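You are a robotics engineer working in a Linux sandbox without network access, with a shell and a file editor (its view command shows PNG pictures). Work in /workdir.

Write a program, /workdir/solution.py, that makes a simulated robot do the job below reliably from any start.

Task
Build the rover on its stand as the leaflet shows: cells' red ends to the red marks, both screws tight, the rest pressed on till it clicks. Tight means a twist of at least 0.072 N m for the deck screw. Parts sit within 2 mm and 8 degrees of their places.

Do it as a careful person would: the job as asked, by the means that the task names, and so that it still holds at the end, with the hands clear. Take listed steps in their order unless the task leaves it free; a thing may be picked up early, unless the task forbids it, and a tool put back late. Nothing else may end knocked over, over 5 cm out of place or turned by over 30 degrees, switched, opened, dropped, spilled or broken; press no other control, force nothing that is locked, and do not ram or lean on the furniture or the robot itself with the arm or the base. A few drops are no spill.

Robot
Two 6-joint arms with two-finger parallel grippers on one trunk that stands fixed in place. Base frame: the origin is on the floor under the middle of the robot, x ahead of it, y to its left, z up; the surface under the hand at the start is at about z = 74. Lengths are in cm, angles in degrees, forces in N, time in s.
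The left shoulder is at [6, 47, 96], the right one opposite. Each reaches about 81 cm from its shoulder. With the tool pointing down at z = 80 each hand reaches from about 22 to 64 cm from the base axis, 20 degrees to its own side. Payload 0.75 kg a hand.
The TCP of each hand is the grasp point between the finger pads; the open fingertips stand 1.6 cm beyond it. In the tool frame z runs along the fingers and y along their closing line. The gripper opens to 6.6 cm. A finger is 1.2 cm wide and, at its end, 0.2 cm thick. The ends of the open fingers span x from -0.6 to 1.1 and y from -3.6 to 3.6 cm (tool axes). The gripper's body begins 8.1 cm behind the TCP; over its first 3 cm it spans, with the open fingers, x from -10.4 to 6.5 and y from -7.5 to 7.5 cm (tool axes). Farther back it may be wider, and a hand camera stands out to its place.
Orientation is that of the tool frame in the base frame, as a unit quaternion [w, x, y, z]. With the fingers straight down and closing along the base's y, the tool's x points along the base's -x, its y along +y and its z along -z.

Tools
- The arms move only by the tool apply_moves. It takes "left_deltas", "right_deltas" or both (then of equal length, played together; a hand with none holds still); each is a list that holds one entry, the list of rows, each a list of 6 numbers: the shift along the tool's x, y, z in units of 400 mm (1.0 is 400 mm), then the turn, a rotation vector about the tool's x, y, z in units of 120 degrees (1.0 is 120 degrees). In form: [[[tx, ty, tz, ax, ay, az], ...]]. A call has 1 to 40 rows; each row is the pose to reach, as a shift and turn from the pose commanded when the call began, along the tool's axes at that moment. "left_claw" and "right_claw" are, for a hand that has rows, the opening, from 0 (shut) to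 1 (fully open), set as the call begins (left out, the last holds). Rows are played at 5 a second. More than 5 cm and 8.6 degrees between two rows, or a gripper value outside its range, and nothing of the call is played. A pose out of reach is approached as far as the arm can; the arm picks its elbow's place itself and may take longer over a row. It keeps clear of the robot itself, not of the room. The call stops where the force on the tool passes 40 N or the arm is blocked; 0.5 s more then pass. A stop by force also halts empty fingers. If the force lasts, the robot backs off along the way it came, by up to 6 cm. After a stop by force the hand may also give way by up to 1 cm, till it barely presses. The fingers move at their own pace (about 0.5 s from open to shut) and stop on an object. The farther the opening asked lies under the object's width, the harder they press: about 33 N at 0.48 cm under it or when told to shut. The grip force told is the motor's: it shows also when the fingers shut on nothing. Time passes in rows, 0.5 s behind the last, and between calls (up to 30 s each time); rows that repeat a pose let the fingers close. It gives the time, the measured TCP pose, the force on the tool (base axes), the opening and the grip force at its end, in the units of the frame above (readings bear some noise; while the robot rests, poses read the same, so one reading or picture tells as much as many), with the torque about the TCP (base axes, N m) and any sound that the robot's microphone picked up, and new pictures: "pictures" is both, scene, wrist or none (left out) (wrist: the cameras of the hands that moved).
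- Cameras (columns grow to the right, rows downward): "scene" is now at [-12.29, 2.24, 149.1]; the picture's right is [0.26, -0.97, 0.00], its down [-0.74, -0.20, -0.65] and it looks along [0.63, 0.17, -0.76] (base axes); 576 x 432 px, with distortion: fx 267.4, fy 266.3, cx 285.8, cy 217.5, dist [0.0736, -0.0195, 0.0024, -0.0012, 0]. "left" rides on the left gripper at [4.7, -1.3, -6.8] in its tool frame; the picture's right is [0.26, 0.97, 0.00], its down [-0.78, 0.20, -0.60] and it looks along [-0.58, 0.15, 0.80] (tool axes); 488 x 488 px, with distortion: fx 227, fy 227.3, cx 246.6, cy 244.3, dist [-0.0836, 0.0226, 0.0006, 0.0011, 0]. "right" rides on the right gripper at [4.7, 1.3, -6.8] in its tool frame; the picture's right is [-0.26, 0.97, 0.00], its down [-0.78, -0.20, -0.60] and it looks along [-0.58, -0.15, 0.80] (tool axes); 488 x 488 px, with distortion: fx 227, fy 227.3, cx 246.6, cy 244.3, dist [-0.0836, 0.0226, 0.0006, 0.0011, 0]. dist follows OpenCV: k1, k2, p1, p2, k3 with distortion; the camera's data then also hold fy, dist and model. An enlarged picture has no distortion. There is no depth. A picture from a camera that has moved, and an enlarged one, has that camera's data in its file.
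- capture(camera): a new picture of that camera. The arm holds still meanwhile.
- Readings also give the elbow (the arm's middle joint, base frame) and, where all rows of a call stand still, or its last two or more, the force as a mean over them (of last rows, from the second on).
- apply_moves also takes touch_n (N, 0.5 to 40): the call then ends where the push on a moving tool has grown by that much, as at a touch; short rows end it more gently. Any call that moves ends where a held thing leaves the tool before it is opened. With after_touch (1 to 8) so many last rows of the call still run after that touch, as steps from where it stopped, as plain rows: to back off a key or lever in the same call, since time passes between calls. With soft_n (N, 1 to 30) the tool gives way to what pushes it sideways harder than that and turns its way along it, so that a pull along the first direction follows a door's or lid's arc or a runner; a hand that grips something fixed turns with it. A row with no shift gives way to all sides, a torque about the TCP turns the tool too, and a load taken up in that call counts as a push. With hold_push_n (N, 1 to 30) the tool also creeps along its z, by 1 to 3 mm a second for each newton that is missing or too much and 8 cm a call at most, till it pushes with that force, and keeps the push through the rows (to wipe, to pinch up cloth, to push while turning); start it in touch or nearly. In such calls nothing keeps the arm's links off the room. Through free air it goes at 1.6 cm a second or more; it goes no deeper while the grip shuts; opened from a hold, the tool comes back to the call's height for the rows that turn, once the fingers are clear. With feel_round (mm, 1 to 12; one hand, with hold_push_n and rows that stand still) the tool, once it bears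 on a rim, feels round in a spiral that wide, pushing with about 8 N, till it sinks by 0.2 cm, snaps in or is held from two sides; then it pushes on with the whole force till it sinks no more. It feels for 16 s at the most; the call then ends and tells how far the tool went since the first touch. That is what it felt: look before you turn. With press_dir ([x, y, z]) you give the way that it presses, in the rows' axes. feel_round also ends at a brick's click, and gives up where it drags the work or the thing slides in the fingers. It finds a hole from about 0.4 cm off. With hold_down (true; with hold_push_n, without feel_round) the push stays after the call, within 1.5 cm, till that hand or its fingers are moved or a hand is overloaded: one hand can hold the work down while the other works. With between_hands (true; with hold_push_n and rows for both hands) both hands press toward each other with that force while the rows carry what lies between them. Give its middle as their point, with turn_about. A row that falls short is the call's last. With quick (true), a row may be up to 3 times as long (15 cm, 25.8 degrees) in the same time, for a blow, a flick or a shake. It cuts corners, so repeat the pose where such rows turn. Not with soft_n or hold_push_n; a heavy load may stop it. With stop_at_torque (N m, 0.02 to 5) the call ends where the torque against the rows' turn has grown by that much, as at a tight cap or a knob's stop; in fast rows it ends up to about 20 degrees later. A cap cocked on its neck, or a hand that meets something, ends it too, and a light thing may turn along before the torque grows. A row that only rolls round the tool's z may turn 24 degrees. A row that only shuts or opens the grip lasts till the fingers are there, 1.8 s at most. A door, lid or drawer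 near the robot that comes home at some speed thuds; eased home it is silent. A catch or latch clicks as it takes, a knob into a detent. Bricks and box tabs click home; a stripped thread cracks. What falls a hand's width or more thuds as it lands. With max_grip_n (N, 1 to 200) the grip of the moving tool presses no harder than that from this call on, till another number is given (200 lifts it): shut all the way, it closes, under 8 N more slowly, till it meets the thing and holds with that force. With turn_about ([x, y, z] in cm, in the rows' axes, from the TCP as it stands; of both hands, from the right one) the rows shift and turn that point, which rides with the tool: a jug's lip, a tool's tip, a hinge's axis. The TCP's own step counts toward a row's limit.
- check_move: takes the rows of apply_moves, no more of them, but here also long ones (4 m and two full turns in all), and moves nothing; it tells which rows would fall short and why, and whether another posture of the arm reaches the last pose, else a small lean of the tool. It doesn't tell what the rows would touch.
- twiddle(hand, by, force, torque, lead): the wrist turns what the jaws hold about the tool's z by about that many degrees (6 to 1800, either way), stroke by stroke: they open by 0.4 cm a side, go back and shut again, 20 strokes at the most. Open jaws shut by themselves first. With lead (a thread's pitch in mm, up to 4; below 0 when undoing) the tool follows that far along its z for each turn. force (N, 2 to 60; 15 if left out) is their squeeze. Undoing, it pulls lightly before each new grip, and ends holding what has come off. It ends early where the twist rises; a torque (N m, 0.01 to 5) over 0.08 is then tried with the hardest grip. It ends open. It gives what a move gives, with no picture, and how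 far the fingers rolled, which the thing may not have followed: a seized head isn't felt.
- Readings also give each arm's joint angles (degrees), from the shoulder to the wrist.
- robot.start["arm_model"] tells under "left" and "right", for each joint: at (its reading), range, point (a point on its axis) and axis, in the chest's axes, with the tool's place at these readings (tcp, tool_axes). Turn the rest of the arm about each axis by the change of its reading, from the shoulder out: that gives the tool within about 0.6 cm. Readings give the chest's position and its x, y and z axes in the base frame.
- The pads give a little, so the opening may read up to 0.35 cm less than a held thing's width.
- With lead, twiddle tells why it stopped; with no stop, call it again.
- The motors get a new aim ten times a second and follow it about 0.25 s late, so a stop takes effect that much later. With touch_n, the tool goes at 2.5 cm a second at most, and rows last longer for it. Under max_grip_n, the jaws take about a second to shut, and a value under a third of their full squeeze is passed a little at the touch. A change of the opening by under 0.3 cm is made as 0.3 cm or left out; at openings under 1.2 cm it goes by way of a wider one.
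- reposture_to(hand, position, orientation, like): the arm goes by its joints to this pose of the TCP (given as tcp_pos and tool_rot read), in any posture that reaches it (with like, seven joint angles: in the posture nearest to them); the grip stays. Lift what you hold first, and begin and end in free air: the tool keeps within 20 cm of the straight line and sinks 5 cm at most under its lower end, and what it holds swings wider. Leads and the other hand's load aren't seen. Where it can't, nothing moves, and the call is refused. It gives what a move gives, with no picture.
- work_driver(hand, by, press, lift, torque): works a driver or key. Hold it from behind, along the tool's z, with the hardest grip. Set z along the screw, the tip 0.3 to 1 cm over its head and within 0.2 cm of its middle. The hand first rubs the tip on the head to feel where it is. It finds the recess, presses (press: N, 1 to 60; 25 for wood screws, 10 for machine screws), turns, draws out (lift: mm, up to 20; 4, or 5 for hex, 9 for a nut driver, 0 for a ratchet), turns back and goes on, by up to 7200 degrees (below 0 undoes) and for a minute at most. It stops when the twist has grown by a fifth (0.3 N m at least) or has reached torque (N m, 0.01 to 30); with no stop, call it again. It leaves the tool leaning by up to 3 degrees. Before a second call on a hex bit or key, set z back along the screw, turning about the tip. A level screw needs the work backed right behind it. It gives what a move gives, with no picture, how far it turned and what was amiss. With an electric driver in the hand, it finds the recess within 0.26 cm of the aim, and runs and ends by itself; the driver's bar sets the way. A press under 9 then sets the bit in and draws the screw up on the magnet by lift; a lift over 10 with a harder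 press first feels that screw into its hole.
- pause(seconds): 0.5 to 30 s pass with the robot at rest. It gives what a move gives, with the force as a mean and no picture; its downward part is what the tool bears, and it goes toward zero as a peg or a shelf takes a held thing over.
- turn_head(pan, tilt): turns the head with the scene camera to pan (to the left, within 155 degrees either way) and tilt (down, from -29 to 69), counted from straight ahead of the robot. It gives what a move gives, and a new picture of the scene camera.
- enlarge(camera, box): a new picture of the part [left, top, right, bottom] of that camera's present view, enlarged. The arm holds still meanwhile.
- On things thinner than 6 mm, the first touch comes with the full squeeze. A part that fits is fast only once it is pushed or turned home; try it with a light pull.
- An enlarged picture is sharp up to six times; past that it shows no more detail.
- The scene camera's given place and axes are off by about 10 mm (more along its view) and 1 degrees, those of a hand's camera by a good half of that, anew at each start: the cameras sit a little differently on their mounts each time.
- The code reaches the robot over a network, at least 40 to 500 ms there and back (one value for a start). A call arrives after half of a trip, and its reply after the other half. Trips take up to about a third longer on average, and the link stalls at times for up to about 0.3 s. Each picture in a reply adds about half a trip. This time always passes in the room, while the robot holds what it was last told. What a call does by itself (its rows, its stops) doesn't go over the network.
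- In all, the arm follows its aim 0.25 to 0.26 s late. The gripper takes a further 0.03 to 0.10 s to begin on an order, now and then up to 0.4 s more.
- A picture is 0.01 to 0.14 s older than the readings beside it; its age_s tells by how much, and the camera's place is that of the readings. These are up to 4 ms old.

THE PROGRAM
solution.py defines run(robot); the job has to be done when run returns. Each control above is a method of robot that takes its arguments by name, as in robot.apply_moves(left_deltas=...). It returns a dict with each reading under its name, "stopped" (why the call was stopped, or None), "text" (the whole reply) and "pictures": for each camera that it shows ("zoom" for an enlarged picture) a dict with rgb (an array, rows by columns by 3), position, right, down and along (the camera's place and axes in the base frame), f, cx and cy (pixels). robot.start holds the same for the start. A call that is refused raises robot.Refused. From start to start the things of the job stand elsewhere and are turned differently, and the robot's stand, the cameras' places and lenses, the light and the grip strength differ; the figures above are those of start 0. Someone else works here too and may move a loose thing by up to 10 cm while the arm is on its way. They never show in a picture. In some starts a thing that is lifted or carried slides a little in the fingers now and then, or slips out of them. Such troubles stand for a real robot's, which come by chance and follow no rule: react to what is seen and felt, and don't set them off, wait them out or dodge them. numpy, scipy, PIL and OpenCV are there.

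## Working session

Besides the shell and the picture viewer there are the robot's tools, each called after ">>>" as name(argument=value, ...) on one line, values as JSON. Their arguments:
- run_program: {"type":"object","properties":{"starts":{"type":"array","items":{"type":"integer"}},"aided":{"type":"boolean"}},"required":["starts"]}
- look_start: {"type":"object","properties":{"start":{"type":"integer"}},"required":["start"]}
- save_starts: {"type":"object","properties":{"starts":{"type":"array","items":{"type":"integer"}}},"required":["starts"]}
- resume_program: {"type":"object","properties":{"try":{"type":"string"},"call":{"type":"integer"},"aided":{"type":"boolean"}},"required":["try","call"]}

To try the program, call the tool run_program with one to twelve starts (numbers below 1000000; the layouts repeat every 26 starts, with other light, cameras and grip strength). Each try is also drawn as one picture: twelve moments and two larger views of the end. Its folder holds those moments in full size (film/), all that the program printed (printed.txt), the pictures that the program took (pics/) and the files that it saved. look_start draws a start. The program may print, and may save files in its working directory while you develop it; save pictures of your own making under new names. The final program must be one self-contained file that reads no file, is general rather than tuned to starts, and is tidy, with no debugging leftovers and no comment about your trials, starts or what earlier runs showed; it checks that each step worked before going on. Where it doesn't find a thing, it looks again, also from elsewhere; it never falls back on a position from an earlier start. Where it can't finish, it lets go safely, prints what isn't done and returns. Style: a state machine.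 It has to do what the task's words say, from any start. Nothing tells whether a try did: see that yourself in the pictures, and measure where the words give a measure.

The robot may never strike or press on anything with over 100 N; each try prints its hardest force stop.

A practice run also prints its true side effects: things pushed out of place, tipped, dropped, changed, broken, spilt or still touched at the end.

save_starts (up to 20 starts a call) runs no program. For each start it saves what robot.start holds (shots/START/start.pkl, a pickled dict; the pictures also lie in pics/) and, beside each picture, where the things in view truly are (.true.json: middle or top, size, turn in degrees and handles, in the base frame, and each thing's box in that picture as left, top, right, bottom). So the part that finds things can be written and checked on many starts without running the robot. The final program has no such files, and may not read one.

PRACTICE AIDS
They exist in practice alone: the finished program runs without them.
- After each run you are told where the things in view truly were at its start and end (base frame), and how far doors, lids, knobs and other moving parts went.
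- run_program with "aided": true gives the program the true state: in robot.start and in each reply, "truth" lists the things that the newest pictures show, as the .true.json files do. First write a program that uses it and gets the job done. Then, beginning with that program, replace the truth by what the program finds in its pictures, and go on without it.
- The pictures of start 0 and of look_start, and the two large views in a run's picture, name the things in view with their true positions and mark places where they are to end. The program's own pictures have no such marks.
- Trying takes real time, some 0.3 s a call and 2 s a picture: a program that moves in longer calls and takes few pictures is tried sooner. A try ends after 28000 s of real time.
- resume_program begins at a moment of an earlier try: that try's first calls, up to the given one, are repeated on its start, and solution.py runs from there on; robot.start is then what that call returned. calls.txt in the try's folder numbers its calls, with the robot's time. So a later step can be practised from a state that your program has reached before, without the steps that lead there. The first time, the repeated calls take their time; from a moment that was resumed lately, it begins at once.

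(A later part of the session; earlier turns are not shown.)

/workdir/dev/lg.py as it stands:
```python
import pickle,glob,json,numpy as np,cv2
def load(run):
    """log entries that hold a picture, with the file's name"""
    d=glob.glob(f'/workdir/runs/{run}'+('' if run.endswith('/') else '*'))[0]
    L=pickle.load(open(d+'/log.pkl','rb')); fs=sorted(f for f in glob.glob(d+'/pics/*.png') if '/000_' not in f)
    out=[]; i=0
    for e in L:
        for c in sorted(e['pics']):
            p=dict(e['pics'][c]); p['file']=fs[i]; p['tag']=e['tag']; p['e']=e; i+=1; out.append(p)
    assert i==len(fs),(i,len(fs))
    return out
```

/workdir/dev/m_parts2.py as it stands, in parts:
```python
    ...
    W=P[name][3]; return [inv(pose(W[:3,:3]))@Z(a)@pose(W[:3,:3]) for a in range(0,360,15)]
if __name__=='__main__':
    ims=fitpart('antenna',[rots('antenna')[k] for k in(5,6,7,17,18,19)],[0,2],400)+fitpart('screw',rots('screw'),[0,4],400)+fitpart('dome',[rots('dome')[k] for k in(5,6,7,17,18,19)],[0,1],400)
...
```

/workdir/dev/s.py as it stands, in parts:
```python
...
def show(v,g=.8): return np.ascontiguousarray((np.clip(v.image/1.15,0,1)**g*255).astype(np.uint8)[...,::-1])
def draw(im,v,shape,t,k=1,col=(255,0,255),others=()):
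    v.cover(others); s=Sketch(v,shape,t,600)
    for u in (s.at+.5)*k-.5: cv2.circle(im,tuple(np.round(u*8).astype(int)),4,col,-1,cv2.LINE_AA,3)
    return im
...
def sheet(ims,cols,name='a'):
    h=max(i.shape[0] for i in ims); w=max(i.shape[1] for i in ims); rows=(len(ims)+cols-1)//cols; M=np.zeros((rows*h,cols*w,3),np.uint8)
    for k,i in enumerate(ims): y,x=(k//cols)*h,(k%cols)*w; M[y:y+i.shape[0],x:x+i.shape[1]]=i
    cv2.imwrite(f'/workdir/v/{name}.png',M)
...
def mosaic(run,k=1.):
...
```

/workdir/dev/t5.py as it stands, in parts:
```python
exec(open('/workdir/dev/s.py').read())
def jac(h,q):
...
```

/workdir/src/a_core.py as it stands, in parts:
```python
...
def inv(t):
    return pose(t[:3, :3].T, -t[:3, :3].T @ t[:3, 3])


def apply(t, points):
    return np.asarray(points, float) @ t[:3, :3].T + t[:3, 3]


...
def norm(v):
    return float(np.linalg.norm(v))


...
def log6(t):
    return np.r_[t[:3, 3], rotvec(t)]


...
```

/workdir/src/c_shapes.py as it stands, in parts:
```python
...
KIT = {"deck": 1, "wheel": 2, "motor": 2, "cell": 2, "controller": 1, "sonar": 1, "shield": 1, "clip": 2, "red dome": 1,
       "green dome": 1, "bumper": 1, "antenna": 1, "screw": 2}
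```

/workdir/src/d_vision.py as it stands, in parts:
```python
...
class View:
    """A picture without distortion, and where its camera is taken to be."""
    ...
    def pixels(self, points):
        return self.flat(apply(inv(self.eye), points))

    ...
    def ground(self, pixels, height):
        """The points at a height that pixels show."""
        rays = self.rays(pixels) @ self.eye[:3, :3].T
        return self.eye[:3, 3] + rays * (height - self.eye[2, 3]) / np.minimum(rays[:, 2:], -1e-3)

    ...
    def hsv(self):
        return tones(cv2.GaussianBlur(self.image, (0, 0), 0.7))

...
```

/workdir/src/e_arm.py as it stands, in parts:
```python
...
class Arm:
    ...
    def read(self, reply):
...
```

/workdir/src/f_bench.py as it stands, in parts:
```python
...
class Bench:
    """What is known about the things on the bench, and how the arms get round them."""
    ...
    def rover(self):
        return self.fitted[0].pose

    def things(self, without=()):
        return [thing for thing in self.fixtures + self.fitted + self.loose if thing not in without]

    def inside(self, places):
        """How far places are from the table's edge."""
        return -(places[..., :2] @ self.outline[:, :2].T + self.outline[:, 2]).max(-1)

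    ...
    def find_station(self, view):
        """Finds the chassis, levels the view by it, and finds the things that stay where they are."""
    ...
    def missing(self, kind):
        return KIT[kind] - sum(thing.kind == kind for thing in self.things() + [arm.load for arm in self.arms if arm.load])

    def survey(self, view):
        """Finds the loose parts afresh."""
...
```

>>> run_program(starts=[1])

```text
start 1: the program ran to its end; ended at 420 s after 231 calls; force stops 0; side effects: none; picture: runs/009_start1/film.png
truly, at the start (base frame, cm): gear motor middle [42.9, 7.2, 75.1], turned 180.0 degrees; gear motor middle [42.9, -19.2, 75.1], turned 180.0 degrees; battery cell middle [49.7, 15.2, 74.9], turned 76.0 degrees; battery cell middle [38.5, 2.5, 74.9], turned -10.0 degrees; rover deck middle [40.0, -30.5, 75.7], turned -86.0 degrees; motor clip middle [39.2, 24.5, 74.6], turned 27.0 degrees; motor clip middle [65.1, -34.2, 74.6], turned -132.0 degrees; front bumper middle [59.1, 13.8, 74.8], turned -174.0 degrees; deck screw middle [38.0, -17.8, 74.3], turned -51.0 degrees; deck screw middle [58.1, -10.5, 74.3], turned 23.0 degrees; rover controller middle [43.4, 32.3, 74.8], turned -165.0 degrees; motor shield middle [62.4, 21.8, 74.9], turned -99.0 degrees; sonar sensor middle [60.2, 30.2, 74.7], turned 34.0 degrees; lamp dome middle [49.6, -22.3, 74.6], turned 150.0 degrees; lamp dome middle [60.9, -4.4, 74.6], turned 162.0 degrees; rover antenna middle [45.3, 2.5, 74.6], turned 33.0 degrees
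truly, at the end (base frame, cm): gear motor middle [42.9, 7.2, 75.1], turned 180.0 degrees; gear motor middle [42.9, -19.2, 75.1], turned 180.0 degrees; battery cell middle [49.7, 15.2, 74.9], turned 76.0 degrees; battery cell middle [38.5, 2.5, 74.9], turned -10.0 degrees; rover deck middle [40.0, -30.5, 75.7], turned -86.0 degrees; motor clip middle [39.2, 24.5, 74.6], turned 27.0 degrees; motor clip middle [65.1, -34.2, 74.6], turned -132.0 degrees; front bumper middle [59.1, 13.8, 74.8], turned -174.0 degrees; deck screw middle [38.0, -17.8, 74.3], turned -51.0 degrees; deck screw middle [58.1, -10.5, 74.3], turned 23.0 degrees; rover controller middle [43.4, 32.3, 74.8], turned -165.0 degrees; motor shield middle [62.4, 21.8, 74.9], turned -99.0 degrees; sonar sensor middle [60.2, 30.2, 74.7], turned 34.0 degrees; lamp dome middle [49.6, -22.3, 74.6], turned 150.0 degrees; lamp dome middle [60.9, -4.4, 74.6], turned 162.0 degrees; rover antenna middle [45.3, 2.5, 74.6], turned 33.0 degrees
missing {} 13
left [0.82, 0.88, 0.82, 0.79, 0.82, 0.87, 0.86, 0.86, 0.88, 0.8, 0.82, 0.82, 0.88]
right [0.86, 0.82, 0.79, 0.84, 0.82, 0.84, 0.78, 0.82, 0.8, 0.71, 0.8, 0.79, 0.82]
wall 124
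```

>>> run_program(starts=[0,2,3,4,5,6,7,8,9,10,11,12])

```text
start 0: the program ran to its end; ended at 450 s after 237 calls; force stops 0; side effects: none; picture: runs/010_start0/film.png
truly, at the start (base frame, cm): gear motor middle [32.2, 27.4, 75.1], turned -171.0 degrees; gear motor middle [39.6, 2.3, 75.1], turned 159.0 degrees; battery cell middle [41.0, 26.0, 74.9], turned -168.0 degrees; battery cell middle [50.4, 44.7, 74.9], turned 89.0 degrees; rover deck middle [43.3, -8.3, 76.0], turned -85.0 degrees; motor clip middle [28.3, 0.4, 74.6], turned 22.0 degrees; motor clip middle [51.9, 8.1, 74.6], turned -146.0 degrees; front bumper middle [44.9, 46.8, 74.8], turned -106.0 degrees; deck screw middle [22.5, -2.2, 74.3], turned -131.0 degrees; deck screw middle [28.7, -6.8, 74.3], turned -122.0 degrees; rover controller middle [44.0, 36.2, 74.8], turned -58.0 degrees; motor shield middle [61.7, 41.8, 74.9], turned -172.0 degrees; sonar sensor middle [51.5, 15.6, 74.7], turned 140.0 degrees; lamp dome middle [52.3, -22.1, 74.6], turned 103.0 degrees; lamp dome middle [56.0, -12.6, 74.6], turned 141.0 degrees; rover antenna middle [36.9, 51.7, 74.8], turned -56.0 degrees
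truly, at the end (base frame, cm): gear motor middle [32.2, 27.4, 75.1], turned -171.0 degrees; gear motor middle [39.6, 2.3, 75.1], turned 159.0 degrees; battery cell middle [41.0, 26.0, 74.9], turned -168.0 degrees; battery cell middle [50.4, 44.7, 74.9], turned 89.0 degrees; rover deck middle [43.3, -8.3, 76.0], turned -85.0 degrees; motor clip middle [28.3, 0.4, 74.6], turned 22.0 degrees; motor clip middle [51.9, 8.1, 74.6], turned -146.0 degrees; front bumper middle [44.9, 46.8, 74.8], turned -106.0 degrees; deck screw middle [28.7, -6.8, 74.3], turned -122.0 degrees; rover controller middle [44.0, 36.2, 74.8], turned -58.0 degrees; motor shield middle [61.7, 41.8, 74.9], turned -172.0 degrees; sonar sensor middle [51.5, 15.6, 74.7], turned 140.0 degrees; lamp dome middle [52.3, -22.1, 74.6], turned 103.0 degrees; lamp dome middle [56.0, -12.6, 74.6], turned 141.0 degrees; rover antenna middle [36.9, 51.7, 74.8], turned -56.0 degrees; rover wheel middle [50.0, 26.0, 77.0], turned -176.0 degrees
missing {'green dome': 1} 28
left [0.88, 0.87, 0.92, 0.84, 0.9, 0.87, 0.78, 0.88, 0.85, 0.87, 0.9, 0.89, 0.88]
right [0.79, 0.78, 0.8, 0.8, 0.83, 0.8, 0.77, 0.77, 0.74, 0.8, 0.81, 0.79, 0.75]
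wall 160

start 2: the program ran to its end; ended at 414 s after 235 calls; force stops 0; side effects: none; picture: runs/010_start2/film.png
truly, at the start (base frame, cm): gear motor middle [49.7, 15.5, 75.1], turned -153.0 degrees; gear motor middle [43.5, -8.4, 75.1], turned -170.0 degrees; battery cell middle [41.6, 21.2, 74.9], turned 0.0 degrees; battery cell middle [51.6, 34.2, 74.9], turned -129.0 degrees; rover deck middle [42.0, -16.9, 76.0], turned -94.0 degrees; motor clip middle [34.1, 2.1, 74.6], turned -39.0 degrees; motor clip middle [60.3, 0.5, 74.6], turned 22.0 degrees; front bumper middle [51.6, 41.2, 74.8], turned 173.0 degrees; deck screw middle [34.3, -34.0, 74.3], turned -167.0 degrees; rover controller middle [60.6, 27.1, 74.8], turned -88.0 degrees; motor shield middle [35.6, 32.7, 74.9], turned 78.0 degrees; sonar sensor middle [59.9, 10.8, 74.7], turned 52.0 degrees; lamp dome middle [72.4, -28.6, 74.6], turned 104.0 degrees; lamp dome middle [36.1, 7.2, 74.6], turned 12.0 degrees; rover antenna middle [35.4, 41.5, 74.8], turned -34.0 degrees; rover wheel middle [58.7, 19.1, 77.0], turned -178.0 degrees
truly, at the end (base frame, cm): gear motor middle [49.7, 15.5, 75.1], turned -153.0 degrees; gear motor middle [43.5, -8.4, 75.1], turned -170.0 degrees; battery cell middle [41.6, 21.2, 74.9], turned 0.0 degrees; battery cell middle [51.6, 34.2, 74.9], turned -129.0 degrees; rover deck middle [42.0, -16.9, 76.0], turned -94.0 degrees; motor clip middle [34.1, 2.1, 74.6], turned -39.0 degrees; motor clip middle [60.3, 0.5, 74.6], turned 22.0 degrees; front bumper middle [51.6, 41.2, 74.8], turned 173.0 degrees; deck screw middle [34.3, -34.0, 74.3], turned -167.0 degrees; rover controller middle [60.6, 27.1, 74.8], turned -88.0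 degrees; motor shield middle [35.6, 32.7, 74.9], turned 78.0 degrees; sonar sensor middle [59.9, 10.8, 74.7], turned 52.0 degrees; lamp dome middle [72.4, -28.6, 74.6], turned 104.0 degrees; lamp dome middle [36.1, 7.2, 74.6], turned 12.0 degrees; rover antenna middle [35.4, 41.5, 74.8], turned -34.0 degrees; rover wheel middle [58.7, 19.1, 77.0], turned -178.0 degrees
missing {} 33
left [0.83, 0.87, 0.87, 0.74, 0.82, 0.81, 0.82, 0.85, 0.84, 0.85, 0.8, 0.83, 0.86]
right [0.88, 0.83, 0.86, 0.87, 0.85, 0.83, 0.87, 0.84, 0.86, 0.83, 0.85, 0.84, 0.87]
wall 158

start 3: the program ran to its end; ended at 527 s after 235 calls; force stops 0; side effects: none; picture: runs/010_start3/film.png
truly, at the start (base frame, cm): gear motor middle [35.0, -3.4, 75.1], turned 161.0 degrees; gear motor middle [35.8, -15.5, 75.1], turned -177.0 degrees; battery cell middle [35.3, 15.3, 74.9], turned -166.0 degrees; battery cell middle [63.8, 29.5, 74.9], turned 37.0 degrees; rover deck middle [48.9, -27.1, 75.7], turned -90.0 degrees; motor clip middle [54.9, 25.3, 74.6], turned -140.0 degrees; motor clip middle [44.9, -18.6, 74.6], turned 54.0 degrees; front bumper middle [54.4, 16.6, 74.8], turned 31.0 degrees; deck screw middle [35.3, -32.8, 74.4], turned -46.0 degrees; deck screw middle [31.1, -21.3, 74.3], turned -120.0 degrees; rover controller middle [36.6, 28.5, 74.8], turned 150.0 degrees; motor shield middle [48.0, 31.0, 74.9], turned -137.0 degrees; sonar sensor middle [64.9, 16.5, 74.7], turned 67.0 degrees; lamp dome middle [51.6, -14.9, 74.6], turned -34.0 degrees; lamp dome middle [47.8, -37.7, 74.6], turned 23.0 degrees; rover antenna middle [61.5, 1.4, 74.8], turned -41.0 degrees
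truly, at the end (base frame, cm): gear motor middle [35.0, -3.4, 75.1], turned 161.0 degrees; gear motor middle [35.8, -15.5, 75.1], turned -177.0 degrees; battery cell middle [35.3, 15.3, 74.9], turned -166.0 degrees; battery cell middle [63.8, 29.5, 74.9], turned 37.0 degrees; rover deck middle [48.9, -27.1, 75.7], turned -90.0 degrees; motor clip middle [54.9, 25.3, 74.6], turned -140.0 degrees; motor clip middle [44.9, -18.6, 74.6], turned 54.0 degrees; front bumper middle [54.4, 16.6, 74.8], turned 31.0 degrees; deck screw middle [35.3, -32.8, 74.4], turned -46.0 degrees; deck screw middle [31.1, -21.3, 74.3], turned -120.0 degrees; rover controller middle [36.6, 28.5, 74.8], turned 150.0 degrees; motor shield middle [48.0, 31.0, 74.9], turned -137.0 degrees; sonar sensor middle [64.9, 16.5, 74.7], turned 67.0 degrees; lamp dome middle [51.6, -14.9, 74.6], turned -34.0 degrees; lamp dome middle [47.8, -37.7, 74.6], turned 23.0 degrees; rover antenna middle [61.5, 1.4, 74.8], turned -41.0 degrees
missing {'cell': 2, 'controller': 1, 'shield': 1, 'clip': 1} 29
left [0.79, 0.83, 0.84, 0.82, 0.87, 0.87, 0.85, 0.85, 0.82, 0.74, 0.75, 0.83, 0.86]
right [0.54, 0.82, 0.79, 0.79, 0.79, 0.81, 0.79, 0.82, 0.77, 0.7, 0.81, 0.76, 0.8]
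wall 177

start 4: the program ran to its end; ended at 462 s after 238 calls; force stops 0; side effects: none; picture: runs/010_start4/film.png
truly, at the start (base frame, cm): gear motor middle [40.6, 26.4, 75.1], turned -176.0 degrees; gear motor middle [47.2, 1.3, 75.1], turned -165.0 degrees; battery cell middle [33.9, 38.2, 74.9], turned -11.0 degrees; battery cell middle [33.1, 30.6, 74.9], turned -103.0 degrees; rover deck middle [45.8, -7.6, 76.0], turned -82.0 degrees; motor clip middle [53.8, 25.3, 74.6], turned 168.0 degrees; motor clip middle [35.5, 12.5, 74.6], turned -74.0 degrees; front bumper middle [59.8, 49.2, 74.8], turned 137.0 degrees; deck screw middle [35.2, -21.3, 74.4], turned 2.0 degrees; deck screw middle [59.3, -9.2, 74.3], turned -61.0 degrees; rover controller middle [33.5, 46.2, 74.8], turned 1.0 degrees; motor shield middle [64.9, 32.6, 74.9], turned 72.0 degrees; sonar sensor middle [61.7, 24.9, 74.7], turned 97.0 degrees; lamp dome middle [61.9, -2.1, 74.6], turned 1.0 degrees; rover antenna middle [34.9, 21.1, 74.8], turned -156.0 degrees; rover wheel middle [53.3, 31.9, 77.0], turned 171.0 degrees
truly, at the end (base frame, cm): gear motor middle [40.6, 26.4, 75.1], turned -176.0 degrees; gear motor middle [47.2, 1.3, 75.1], turned -165.0 degrees; battery cell middle [33.9, 38.2, 74.9], turned -11.0 degrees; battery cell middle [33.1, 30.6, 74.9], turned -103.0 degrees; rover deck middle [45.8, -7.6, 76.0], turned -82.0 degrees; motor clip middle [53.8, 25.3, 74.6], turned 168.0 degrees; motor clip middle [35.5, 12.5, 74.6], turned -74.0 degrees; front bumper middle [59.8, 49.2, 74.8], turned 137.0 degrees; deck screw middle [35.2, -21.3, 74.4], turned 2.0 degrees; deck screw middle [59.3, -9.2, 74.3], turned -61.0 degrees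; rover controller middle [33.5, 46.2, 74.8], turned 1.0 degrees; motor shield middle [64.9, 32.6, 74.9], turned 72.0 degrees; sonar sensor middle [61.7, 24.9, 74.7], turned 97.0 degrees; lamp dome middle [59.2, 15.6, 74.6], turned -37.0 degrees; rover antenna middle [34.9, 21.1, 74.8], turned -156.0 degrees; rover wheel middle [53.3, 31.9, 77.0], turned 171.0 degrees
missing {} 33
left [0.84, 0.86, 0.92, 0.9, 0.86, 0.87, 0.89, 0.86, 0.87, 0.86, 0.88, 0.85, 0.9]
right [0.29, 0.84, 0.85, 0.86, 0.86, 0.77, 0.85, 0.83, 0.82, 0.83, 0.84, 0.85, 0.85]
wall 162

start 5: the program ran to its end; ended at 404 s after 234 calls; force stops 0; side effects: none; picture: runs/010_start5/film.png
truly, at the start (base frame, cm): gear motor middle [40.5, -7.5, 75.1], turned -156.0 degrees; gear motor middle [39.3, -30.3, 75.1], turned -179.0 degrees; battery cell middle [51.2, 5.4, 74.9], turned 109.0 degrees; battery cell middle [52.3, 15.6, 74.9], turned 75.0 degrees; rover deck middle [32.3, -42.5, 75.8], turned 96.0 degrees; motor clip middle [50.5, -11.7, 74.6], turned 166.0 degrees; motor clip middle [31.4, -60.2, 74.6], turned 118.0 degrees; front bumper middle [56.5, 0.8, 74.8], turned -96.0 degrees; deck screw middle [44.7, -34.6, 74.4], turned 15.0 degrees; deck screw middle [28.9, -50.8, 74.4], turned -179.0 degrees; rover controller middle [32.2, 13.0, 74.8], turned 136.0 degrees; motor shield middle [64.0, 4.5, 74.9], turned 112.0 degrees; sonar sensor middle [40.2, 12.8, 74.7], turned 137.0 degrees; lamp dome middle [55.3, -23.4, 74.6], turned 0.0 degrees; lamp dome middle [54.0, -20.0, 74.6], turned -104.0 degrees; rover antenna middle [64.2, 11.9, 74.8], turned -23.0 degrees
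truly, at the end (base frame, cm): gear motor middle [40.5, -7.5, 75.1], turned -156.0 degrees; gear motor middle [39.3, -30.3, 75.1], turned -179.0 degrees; battery cell middle [51.2, 5.4, 74.9], turned 109.0 degrees; battery cell middle [52.3, 15.6, 74.9], turned 75.0 degrees; rover deck middle [32.3, -42.5, 75.8], turned 96.0 degrees; motor clip middle [50.5, -11.7, 74.6], turned 166.0 degrees; motor clip middle [31.4, -60.2, 74.6], turned 118.0 degrees; front bumper middle [56.5, 0.8, 74.8], turned -96.0 degrees; deck screw middle [44.7, -34.6, 74.4], turned 15.0 degrees; deck screw middle [28.9, -50.8, 74.4], turned -179.0 degrees; rover controller middle [32.2, 13.0, 74.8], turned 136.0 degrees; motor shield middle [64.0, 4.5, 74.9], turned 112.0 degrees; sonar sensor middle [40.2, 12.8, 74.7], turned 137.0 degrees; lamp dome middle [55.3, -23.4, 74.6], turned 0.0 degrees; lamp dome middle [54.0, -20.0, 74.6], turned -104.0 degrees; rover antenna middle [64.2, 11.9, 74.8], turned -23.0 degrees
missing {} 34
left [0.85, 0.84, 0.85, 0.87, 0.87, 0.86, 0.9, 0.86, 0.83, 0.86, 0.81, 0.81, 0.85]
right [0.69, 0.8, 0.75, 0.82, 0.8, 0.8, 0.75, 0.85, 0.81, 0.8, 0.79, 0.75, 0.82]
wall 161

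start 6: the program ran to its end; ended at 489 s after 237 calls; force stops 0; side effects: none; picture: runs/010_start6/film.png
truly, at the start (base frame, cm): gear motor middle [30.5, 19.1, 75.1], turned -160.0 degrees; gear motor middle [37.9, -4.2, 75.1], turned 180.0 degrees; battery cell middle [45.4, 21.2, 74.9], turned 99.0 degrees; battery cell middle [28.4, 34.9, 74.9], turned 53.0 degrees; rover deck middle [61.1, -22.7, 74.8], turned -144.0 degrees; motor clip middle [44.9, 0.0, 74.6], turned 144.0 degrees; motor clip middle [44.6, -8.4, 74.6], turned 50.0 degrees; front bumper middle [47.5, 45.7, 74.8], turned -29.0 degrees; deck screw middle [30.9, -25.0, 74.4], turned 77.0 degrees; deck screw middle [28.9, 1.0, 74.3], turned 76.0 degrees; rover controller middle [47.5, 31.7, 74.8], turned -165.0 degrees; motor shield middle [56.6, 36.4, 74.9], turned 12.0 degrees; sonar sensor middle [57.2, 28.7, 74.7], turned 3.0 degrees; lamp dome middle [61.8, -11.0, 74.6], turned 41.0 degrees; lamp dome middle [28.3, 5.5, 74.6], turned -159.0 degrees; rover antenna middle [53.6, 10.7, 74.8], turned 123.0 degrees
truly, at the end (base frame, cm): gear motor middle [30.5, 19.1, 75.1], turned -160.0 degrees; gear motor middle [37.9, -4.2, 75.1], turned 180.0 degrees; battery cell middle [45.4, 21.2, 74.9], turned 99.0 degrees; battery cell middle [28.4, 34.9, 74.9], turned 53.0 degrees; rover deck middle [61.1, -22.7, 74.8], turned -144.0 degrees; motor clip middle [44.9, 0.0, 74.6], turned 144.0 degrees; motor clip middle [44.6, -8.4, 74.6], turned 50.0 degrees; front bumper middle [47.5, 45.7, 74.8], turned -29.0 degrees; deck screw middle [30.9, -25.0, 74.4], turned 77.0 degrees; deck screw middle [28.9, 1.0, 74.3], turned 76.0 degrees; rover controller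 middle [47.5, 31.7, 74.8], turned -165.0 degrees; motor shield middle [56.6, 36.4, 74.9], turned 12.0 degrees; sonar sensor middle [57.2, 28.7, 74.7], turned 3.0 degrees; lamp dome middle [28.3, 5.5, 74.6], turned -159.0 degrees; rover antenna middle [53.6, 10.7, 74.8], turned 123.0 degrees; rover wheel middle [54.2, 22.1, 77.0], turned 173.0 degrees
missing {} 22
left [0.88, 0.84, 0.89, 0.85, 0.88, 0.87, 0.86, 0.82, 0.83, 0.75, 0.85, 0.8, 0.86]
right [0.16, 0.18, 0.33, 0.77, 0.85, 0.86, 0.81, 0.81, 0.82, 0.82, 0.82, 0.81, 0.83]
wall 167

start 7: the program ran to its end; ended at 438 s after 227 calls; force stops 0; side effects: none; picture: runs/010_start7/film.png
truly, at the start (base frame, cm): gear motor middle [43.7, 22.7, 75.1], turned -176.0 degrees; gear motor middle [30.1, 2.9, 75.1], turned 154.0 degrees; battery cell middle [34.0, 26.3, 74.9], turned 178.0 degrees; battery cell middle [29.2, 43.6, 74.9], turned 89.0 degrees; rover deck middle [39.6, -11.0, 75.8], turned -88.0 degrees; motor clip middle [30.9, 20.3, 74.6], turned -63.0 degrees; motor clip middle [27.9, -23.3, 74.6], turned 33.0 degrees; front bumper middle [63.3, 38.1, 74.8], turned 87.0 degrees; deck screw middle [50.3, -13.1, 74.3], turned -96.0 degrees; deck screw middle [59.7, -13.0, 74.4], turned -119.0 degrees; rover controller middle [49.2, 44.2, 74.8], turned 159.0 degrees; motor shield middle [64.1, 48.4, 74.9], turned -115.0 degrees; sonar sensor middle [29.3, 13.0, 74.7], turned 50.0 degrees; lamp dome middle [34.4, -29.5, 74.6], turned -116.0 degrees; rover antenna middle [51.5, 34.5, 74.8], turned -138.0 degrees; rover wheel middle [54.0, 19.2, 77.0], turned 176.0 degrees
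truly, at the end (base frame, cm): gear motor middle [43.7, 22.7, 75.1], turned -176.0 degrees; gear motor middle [30.1, 2.9, 75.1], turned 154.0 degrees; battery cell middle [34.0, 26.3, 74.9], turned 178.0 degrees; battery cell middle [29.2, 43.6, 74.9], turned 89.0 degrees; rover deck middle [39.6, -11.0, 75.8], turned -88.0 degrees; motor clip middle [30.9, 20.3, 74.6], turned -63.0 degrees; motor clip middle [27.9, -23.3, 74.6], turned 33.0 degrees; front bumper middle [63.3, 38.1, 74.8], turned 87.0 degrees; deck screw middle [50.3, -13.1, 74.3], turned -96.0 degrees; rover controller middle [49.2, 44.2, 74.8], turned 159.0 degrees; motor shield middle [64.1, 48.4, 74.9], turned -115.0 degrees; sonar sensor middle [29.3, 13.0, 74.7], turned 50.0 degrees; lamp dome middle [54.4, 7.8, 74.6], turned 30.0 degrees; lamp dome middle [34.4, -29.5, 74.6], turned -116.0 degrees; rover antenna middle [51.5, 34.5, 74.8], turned -138.0 degrees; rover wheel middle [54.0, 19.2, 77.0], turned 176.0 degrees
missing {} 25
left [0.91, 0.91, 0.87, 0.84, 0.86, 0.85, 0.85, 0.87, 0.88, 0.79, 0.85, 0.72, 0.89]
right [0.86, 0.85, 0.87, 0.86, 0.89, 0.86, 0.84, 0.86, 0.77, 0.87, 0.83, 0.8, 0.9]
wall 156

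start 8: the program ran to its end; ended at 448 s after 242 calls; force stops 0; side effects: none; picture: runs/010_start8/film.png
truly, at the start (base frame, cm): gear motor middle [43.9, 18.7, 75.1], turned -172.0 degrees; gear motor middle [35.4, -8.6, 75.1], turned -157.0 degrees; battery cell middle [35.2, 8.7, 74.9], turned 64.0 degrees; battery cell middle [65.8, 40.6, 74.9], turned -94.0 degrees; rover deck middle [45.5, -18.7, 76.0], turned -98.0 degrees; motor clip middle [34.9, 20.1, 74.6], turned -33.0 degrees; motor clip middle [46.5, -31.9, 74.6], turned 133.0 degrees; front bumper middle [56.4, 33.1, 74.8], turned -156.0 degrees; deck screw middle [31.8, -32.6, 74.4], turned -156.0 degrees; deck screw middle [51.0, -5.7, 74.4], turned 153.0 degrees; rover controller middle [62.8, 19.5, 74.8], turned -162.0 degrees; motor shield middle [34.2, 42.4, 74.9], turned 39.0 degrees; sonar sensor middle [53.0, 16.5, 74.7], turned 15.0 degrees; lamp dome middle [46.9, 13.0, 74.6], turned 39.0 degrees; lamp dome middle [34.9, -23.5, 74.6], turned -129.0 degrees; rover antenna middle [58.2, 42.2, 74.8], turned -38.0 degrees
truly, at the end (base frame, cm): gear motor middle [43.9, 18.7, 75.1], turned -172.0 degrees; gear motor middle [35.4, -8.6, 75.1], turned -157.0 degrees; battery cell middle [35.2, 8.7, 74.9], turned 64.0 degrees; battery cell middle [65.8, 40.6, 74.9], turned -94.0 degrees; rover deck middle [45.5, -18.7, 76.0], turned -98.0 degrees; motor clip middle [34.9, 20.1, 74.6], turned -33.0 degrees; motor clip middle [46.5, -31.9, 74.6], turned 133.0 degrees; front bumper middle [56.4, 33.1, 74.8], turned -156.0 degrees; deck screw middle [31.8, -32.6, 74.4], turned -156.0 degrees; deck screw middle [51.0, -5.7, 74.4], turned 153.0 degrees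; rover controller middle [62.8, 19.5, 74.8], turned -162.0 degrees; motor shield middle [34.2, 42.4, 74.9], turned 39.0 degrees; sonar sensor middle [53.0, 16.5, 74.7], turned 15.0 degrees; lamp dome middle [46.9, 13.0, 74.6], turned 39.0 degrees; lamp dome middle [34.9, -23.5, 74.6], turned -129.0 degrees; rover antenna middle [58.2, 42.2, 74.8], turned -38.0 degrees
missing {} 19
left [0.84, 0.89, 0.89, 0.84, 0.8, 0.87, 0.88, 0.85, 0.87, 0.87, 0.79, 0.84, 0.86]
right [0.87, 0.83, 0.84, 0.89, 0.86, 0.87, 0.88, 0.91, 0.85, 0.85, 0.89, 0.86, 0.89]
wall 160

start 9: the program ran to its end; ended at 461 s after 235 calls; force stops 0; side effects: none; picture: runs/010_start9/film.png
truly, at the start (base frame, cm): gear motor middle [43.6, 14.9, 75.1], turned 174.0 degrees; gear motor middle [52.7, -5.0, 75.1], turned -178.0 degrees; battery cell middle [49.9, 19.6, 74.9], turned 93.0 degrees; battery cell middle [56.4, 26.1, 74.9], turned 95.0 degrees; rover deck middle [49.5, -18.5, 76.0], turned -91.0 degrees; motor clip middle [34.6, 2.2, 74.6], turned 89.0 degrees; motor clip middle [36.0, -21.8, 74.6], turned 70.0 degrees; front bumper middle [62.0, 2.0, 74.8], turned -93.0 degrees; deck screw middle [36.2, -30.8, 74.4], turned 4.0 degrees; rover controller middle [70.0, 38.9, 74.8], turned 96.0 degrees; motor shield middle [40.9, 38.3, 74.9], turned 69.0 degrees; sonar sensor middle [34.3, 13.5, 74.7], turned 76.0 degrees; lamp dome middle [31.8, -26.3, 74.6], turned -175.0 degrees; lamp dome middle [38.0, -10.3, 74.6], turned -79.0 degrees; rover antenna middle [33.8, 22.4, 74.8], turned 111.0 degrees; rover wheel middle [56.3, 15.6, 77.0], turned 172.0 degrees
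truly, at the end (base frame, cm): gear motor middle [43.6, 14.9, 75.1], turned 174.0 degrees; gear motor middle [52.7, -5.0, 75.1], turned -178.0 degrees; battery cell middle [49.9, 19.6, 74.9], turned 93.0 degrees; battery cell middle [56.4, 26.1, 74.9], turned 95.0 degrees; rover deck middle [49.5, -18.5, 76.0], turned -91.0 degrees; motor clip middle [34.6, 2.2, 74.6], turned 89.0 degrees; motor clip middle [36.0, -21.8, 74.6], turned 70.0 degrees; front bumper middle [62.0, 2.0, 74.8], turned -93.0 degrees; deck screw middle [36.2, -30.8, 74.4], turned 4.0 degrees; rover controller middle [70.0, 38.9, 74.8], turned 96.0 degrees; motor shield middle [40.9, 38.3, 74.9], turned 69.0 degrees; sonar sensor middle [34.3, 13.5, 74.7], turned 76.0 degrees; lamp dome middle [31.8, -26.3, 74.6], turned -175.0 degrees; lamp dome middle [38.0, -10.3, 74.6], turned -79.0 degrees; rover antenna middle [33.8, 22.4, 74.8], turned 111.0 degrees; rover wheel middle [56.3, 15.6, 77.0], turned 172.0 degrees
missing {} 41
left [0.87, 0.87, 0.86, 0.81, 0.87, 0.85, 0.82, 0.84, 0.85, 0.86, 0.81, 0.79, 0.83]
right [0.74, 0.81, 0.79, 0.84, 0.85, 0.82, 0.84, 0.81, 0.82, 0.73, 0.77, 0.82, 0.84]
wall 173

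start 10: the program ran to its end; ended at 342 s after 199 calls; force stops 1, the hardest at 40 N; side effects: none; picture: runs/010_start10/film.png
truly, at the start (base frame, cm): gear motor middle [40.3, 22.6, 75.1], turned -177.0 degrees; gear motor middle [38.1, -4.0, 75.1], turned 176.0 degrees; battery cell middle [58.1, 40.2, 74.9], turned -160.0 degrees; battery cell middle [29.1, 18.0, 74.9], turned -53.0 degrees; rover deck middle [37.7, -12.4, 76.0], turned -77.0 degrees; motor clip middle [61.3, 28.1, 74.6], turned -83.0 degrees; motor clip middle [59.3, 2.1, 74.6], turned -131.0 degrees; front bumper middle [47.7, 32.4, 74.8], turned -106.0 degrees; deck screw middle [48.7, -16.6, 74.4], turned 0.0 degrees; rover controller middle [33.9, 44.6, 74.8], turned 7.0 degrees; motor shield middle [54.0, 31.8, 74.9], turned -166.0 degrees; sonar sensor middle [60.2, 17.7, 74.7], turned -93.0 degrees; lamp dome middle [66.6, -14.8, 74.6], turned -151.0 degrees; lamp dome middle [59.2, 10.2, 74.6], turned 156.0 degrees; rover antenna middle [29.3, 30.9, 74.8], turned 15.0 degrees; rover wheel middle [49.7, 21.8, 77.0], turned 170.0 degrees
truly, at the end (base frame, cm): gear motor middle [40.3, 22.6, 75.1], turned -177.0 degrees; gear motor middle [38.1, -4.0, 75.1], turned 176.0 degrees; battery cell middle [58.1, 40.2, 74.9], turned -160.0 degrees; battery cell middle [29.1, 18.0, 74.9], turned -53.0 degrees; rover deck middle [37.7, -12.4, 76.0], turned -77.0 degrees; motor clip middle [61.3, 28.1, 74.6], turned -83.0 degrees; motor clip middle [59.3, 2.1, 74.6], turned -131.0 degrees; front bumper middle [47.7, 32.4, 74.8], turned -106.0 degrees; deck screw middle [48.7, -16.6, 74.4], turned 0.0 degrees; rover controller middle [33.9, 44.6,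 74.8], turned 7.0 degrees; motor shield middle [54.0, 31.8, 74.9], turned -166.0 degrees; sonar sensor middle [60.2, 17.7, 74.7], turned -93.0 degrees; lamp dome middle [59.2, 10.2, 74.6], turned 156.0 degrees; rover antenna middle [29.3, 30.9, 74.8], turned 15.0 degrees; rover wheel middle [49.7, 21.8, 77.0], turned 170.0 degrees; rover wheel middle [47.8, -2.3, 77.0], turned 159.0 degrees
missing {} 30
left [0.9, 0.85, 0.88, 0.86, 0.86, 0.86, 0.88, 0.82, 0.84, 0.78, 0.89, 0.85, 0.87]
Traceback (most recent call last):
  File "solution.py", line 1367, in run
    q=Q[rng.integers(len(Q))]; b.go(a,q); e1=step_to(a.tips(),a.tips(q),np.zeros(3)); a.settle(a.tips(q)); e2=step_to(a.tips(),a.tips(q),np.zeros(3))
                               ~~~~^^^^^
  File "solution.py", line 1314, in go
    arm.follow(paths, opening=opening)
    ~~~~~~~~~~^^^^^^^^^^^^^^^^^^^^^^^^
  File "solution.py", line 1077, in follow
    text = self.play(forward(self.hand, aims), opening)
  File "solution.py", line 1060, in play
    raise Trouble(f"the {self.hand} arm was stopped: {reply['stopped']}")
<run_path>.Trouble: the right arm was stopped: stopped in row 15 (right hand): the force on the tool passed its limit at 40 N (the readings are from after the stop); the commanded pose is now the measured one
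wall 134

start 11: the program ran to its end; ended at 438 s after 233 calls; force stops 0; side effects: none; picture: runs/010_start11/film.png
truly, at the start (base frame, cm): gear motor middle [35.7, 15.3, 75.1], turned -164.0 degrees; gear motor middle [47.5, -6.0, 75.1], turned -170.0 degrees; battery cell middle [33.8, 28.0, 74.9], turned -117.0 degrees; battery cell middle [62.4, 7.4, 74.9], turned -51.0 degrees; rover deck middle [53.7, -17.2, 76.0], turned -85.0 degrees; motor clip middle [63.6, 30.9, 74.6], turned -101.0 degrees; motor clip middle [55.2, -5.3, 74.6], turned -4.0 degrees; front bumper middle [54.3, 26.5, 74.8], turned -122.0 degrees; deck screw middle [37.3, -27.9, 74.3], turned 75.0 degrees; rover controller middle [36.2, 40.6, 74.8], turned -149.0 degrees; motor shield middle [48.0, 42.7, 74.9], turned -129.0 degrees; sonar sensor middle [49.6, 35.9, 74.7], turned 148.0 degrees; lamp dome middle [51.3, 16.0, 74.6], turned -169.0 degrees; lamp dome middle [56.7, -23.0, 74.6], turned 8.0 degrees; rover antenna middle [55.9, 36.6, 74.8], turned -100.0 degrees; rover wheel middle [57.6, 14.7, 77.0], turned 176.0 degrees
truly, at the end (base frame, cm): gear motor middle [35.7, 15.3, 75.1], turned -164.0 degrees; gear motor middle [47.5, -6.0, 75.1], turned -170.0 degrees; battery cell middle [33.8, 28.0, 74.9], turned -117.0 degrees; battery cell middle [62.4, 7.4, 74.9], turned -51.0 degrees; rover deck middle [53.7, -17.2, 76.0], turned -85.0 degrees; motor clip middle [63.6, 30.9, 74.6], turned -101.0 degrees; motor clip middle [55.2, -5.3, 74.6], turned -4.0 degrees; front bumper middle [54.3, 26.5, 74.8], turned -122.0 degrees; deck screw middle [37.3, -27.9, 74.3], turned 75.0 degrees; rover controller middle [36.2, 40.6, 74.8],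 turned -149.0 degrees; motor shield middle [48.0, 42.7, 74.9], turned -129.0 degrees; sonar sensor middle [49.6, 35.9, 74.7], turned 148.0 degrees; lamp dome middle [51.3, 16.0, 74.6], turned -169.0 degrees; lamp dome middle [56.7, -23.0, 74.6], turned 8.0 degrees; rover antenna middle [55.9, 36.6, 74.8], turned -100.0 degrees; rover wheel middle [57.6, 14.7, 77.0], turned 176.0 degrees
missing {} 33
left [0.4, 0.84, 0.9, 0.85, 0.85, 0.85, 0.89, 0.89, 0.82, 0.87, 0.75, 0.85, 0.85]
right [0.89, 0.79, 0.83, 0.85, 0.85, 0.88, 0.85, 0.82, 0.87, 0.85, 0.86, 0.86, 0.84]
wall 161

start 12: the program ran to its end; ended at 445 s after 240 calls; force stops 0; side effects: none; picture: runs/010_start12/film.png
truly, at the start (base frame, cm): gear motor middle [40.7, 17.1, 75.1], turned -148.0 degrees; gear motor middle [35.4, -6.8, 75.1], turned 173.0 degrees; battery cell middle [33.0, 12.5, 74.9], turned 56.0 degrees; battery cell middle [59.9, 25.7, 74.9], turned 29.0 degrees; rover deck middle [45.6, -19.8, 76.0], turned -92.0 degrees; motor clip middle [48.9, 40.1, 74.6], turned -18.0 degrees; motor clip middle [35.0, -30.8, 74.6], turned -69.0 degrees; front bumper middle [62.1, 8.0, 74.8], turned 49.0 degrees; deck screw middle [42.1, -6.5, 74.4], turned -145.0 degrees; deck screw middle [63.7, -9.5, 74.3], turned 148.0 degrees; rover controller middle [41.5, 42.6, 74.8], turned -175.0 degrees; motor shield middle [53.5, 33.2, 74.9], turned -140.0 degrees; sonar sensor middle [34.6, 32.0, 74.7], turned -26.0 degrees; lamp dome middle [43.6, -11.6, 74.6], turned -42.0 degrees; lamp dome middle [67.4, -29.0, 74.6], turned 71.0 degrees; rover antenna middle [61.9, 35.6, 74.8], turned -124.0 degrees
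truly, at the end (base frame, cm): gear motor middle [40.7, 17.1, 75.1], turned -148.0 degrees; gear motor middle [35.4, -6.8, 75.1], turned 173.0 degrees; battery cell middle [33.0, 12.5, 74.9], turned 56.0 degrees; battery cell middle [59.9, 25.7, 74.9], turned 29.0 degrees; rover deck middle [45.6, -19.8, 76.0], turned -92.0 degrees; motor clip middle [48.9, 40.1, 74.6], turned -18.0 degrees; motor clip middle [35.0, -30.8, 74.6], turned -69.0 degrees; front bumper middle [62.1, 8.0, 74.8], turned 49.0 degrees; deck screw middle [42.1, -6.5, 74.4], turned -145.0 degrees; deck screw middle [63.7, -9.5, 74.3], turned 148.0 degrees; rover controller middle [41.5, 42.6, 74.8], turned -175.0 degrees; motor shield middle [53.5, 33.2, 74.9], turned -140.0 degrees; sonar sensor middle [34.6, 32.0, 74.7], turned -26.0 degrees; lamp dome middle [43.6, -11.6, 74.6], turned -42.0 degrees; rover antenna middle [61.9, 35.6, 74.8], turned -124.0 degrees; rover wheel middle [61.3, 17.5, 77.0], turned 173.0 degrees
missing {} 42
left [0.39, 0.82, 0.83, 0.82, 0.83, 0.83, 0.85, 0.8, 0.84, 0.83, 0.72, 0.81, 0.83]
right [0.25, 0.81, 0.83, 0.85, 0.81, 0.82, 0.85, 0.87, 0.82, 0.77, 0.84, 0.84, 0.87]
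wall 181
```

```bash
cd /workdir; tail -4 runs/010_start10/calls.txt | cut -c1-600; ls runs/010_start10/film; cat > dev/t6.py <<'E'
exec(open('/workdir/dev/s.py').read())
class Fake:
    def __init__(s,n): s.start=pickle.load(open(f'/workdir/shots/{n}/start.pkl','rb'))
def bench(n):
    d=glob.glob(f'/workdir/runs/0[01][09]_start{n}/mosaic.pkl')[0]; m=pickle.load(open(d,'rb')); v=View(m['image'].astype(np.float32),m['focal'],m['centre'],m['eye'])
    b=Bench(Fake(n)); b.find_station(v); b.survey(v); return b,v
if __name__=='__main__':
  ims=[]
  for n in sys.argv[1:]:
    t0=time.time(); b,v=bench(n); T=json.load(open(glob.glob(f'/workdir/shots/{n}/pics/*scene*.true.json')[0]))['things']
    E=[]; lost=[]
    for t in T:
        k=t['name'].split()[-1].replace('sensor','sonar'); c=[x for x in b.loose if k in x.kind]
        d=min([x.centre-t['centre'] for x in c],key=norm,default=np.full(3,9.)); E.append(d)
    E=np.array(E); m=np.median(E,0); lost=[t['name'] for t,e in zip(T,E) if norm(e-m)>1.6]
    print(n,round(time.time()-t0),'off',m,'lost',lost,'missing',{k:b.missing(k) for k in KIT if b.missing(k)},'leaf',log6(inv(b.rover)@b.fixtures[4].pose)[[0,1,5]],'rover',b.rover[:2,3],[round(float(v.hsv[tuple(v.pixels(apply(b.rover,p)).astype(int)[::-1])][0])) for p in((-4.9,-1.5,0),(4.9,-4.6,0))] )
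    im=show(v)
    for t in b.things()[3:]: draw(im,v,t.shape,t.pose)
    g=np.dstack(np.meshgrid(np.arange(0,2040,8),np.arange(0,1000,8))).reshape(-1,2); 
    for u in g[abs(b.inside(v.ground(g,74)))<.3]: cv2.circle(im,tuple(map(int,u)),2,(0,200,0),-1)
    ims.append(cv2.resize(im[:900],None,fx=.48,fy=.48,interpolation=cv2.INTER_AREA))
  sheet(ims[:6],2)
E
python3 dev/t6.py 3 0 10 5 9 4 1 2 6 7 8 11 12
```

```text
196 336.7 s apply_moves
197 336.9 s enlarge
198 338.0 s apply_moves
199 341.6 s apply_moves
00_0s.png
01_20s.png
02_47s.png
03_67s.png
04_85s.png
05_111s.png
06_131s.png
07_168s.png
08_205s.png
09_244s.png
10_300s.png
11_342s.png
3 5 off [ 2.06 -1.49  0.04] lost ['battery cell', 'battery cell', 'motor clip', 'rover controller', 'motor shield'] missing {'cell': 2, 'controller': 1, 'shield': 1, 'clip': 1} leaf [ 2.72 19.52 -1.  ] rover [49.28 -7.55] [1, 1]
0 5 off [-0.81 -1.23 -0.05] lost ['deck screw', 'lamp dome'] missing {'green dome': 1} leaf [ 0.09 22.77 -4.34] rover [36.11 12.82] [1, 360]
10 5 off [ 0.52  0.06 -0.07] lost [] missing {} leaf [-3.72 26.22  4.49] rover [42.73  8.86] [2, 1]
5 7 off [ 0.07 -1.05 -0.09] lost [] missing {} leaf [11.44 22.86  0.49] rover [ 42.29 -22.11] [1, 0]
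9 9 off [-1.6  -0.53 -0.08] lost [] missing {} leaf [ -7.3   24.02 -14.96] rover [45.56  3.4 ] [1, 1]
4 7 off [ 0.39  2.48 -0.12] lost [] missing {'green dome': 1} leaf [-7.39 22.67 -2.01] rover [47.64 16.41] [358, 359]
1 9 off [-0.12 -0.35 -0.09] lost ['deck screw'] missing {} leaf [ 0.   20.54 -0.12] rover [47.05 -6.35] [0, 360]
2 8 off [-0.29  0.17 -0.04] lost [] missing {} leaf [ 0.28 19.71 -8.25] rover [46.95  4.08] [1, 360]
6 6 off [ 0.41  2.23 -0.04] lost [] missing {} leaf [-3.82 24.5   3.96] rover [42.69 11.13] [1, 0]
7 7 off [-1.25  0.24 -0.09] lost [] missing {} leaf [ 1.27 20.57  0.13] rover [40.95  9.19] [359, 359]
8 11 off [ 1.37 -1.06 -0.06] lost [] missing {} leaf [-4.88 21.1  -2.16] rover [48.66  2.97] [359, 359]
11 5 off [-0.61  1.29 -0.08] lost [] missing {} leaf [-0.46 26.95 -5.03] rover [46.61  5.16] [1, 360]
12 8 off [-1.57  1.02 -0.12] lost [] missing {} leaf [-1.16 26.88  4.95] rover [45.61  4.94] [359, 0]
```

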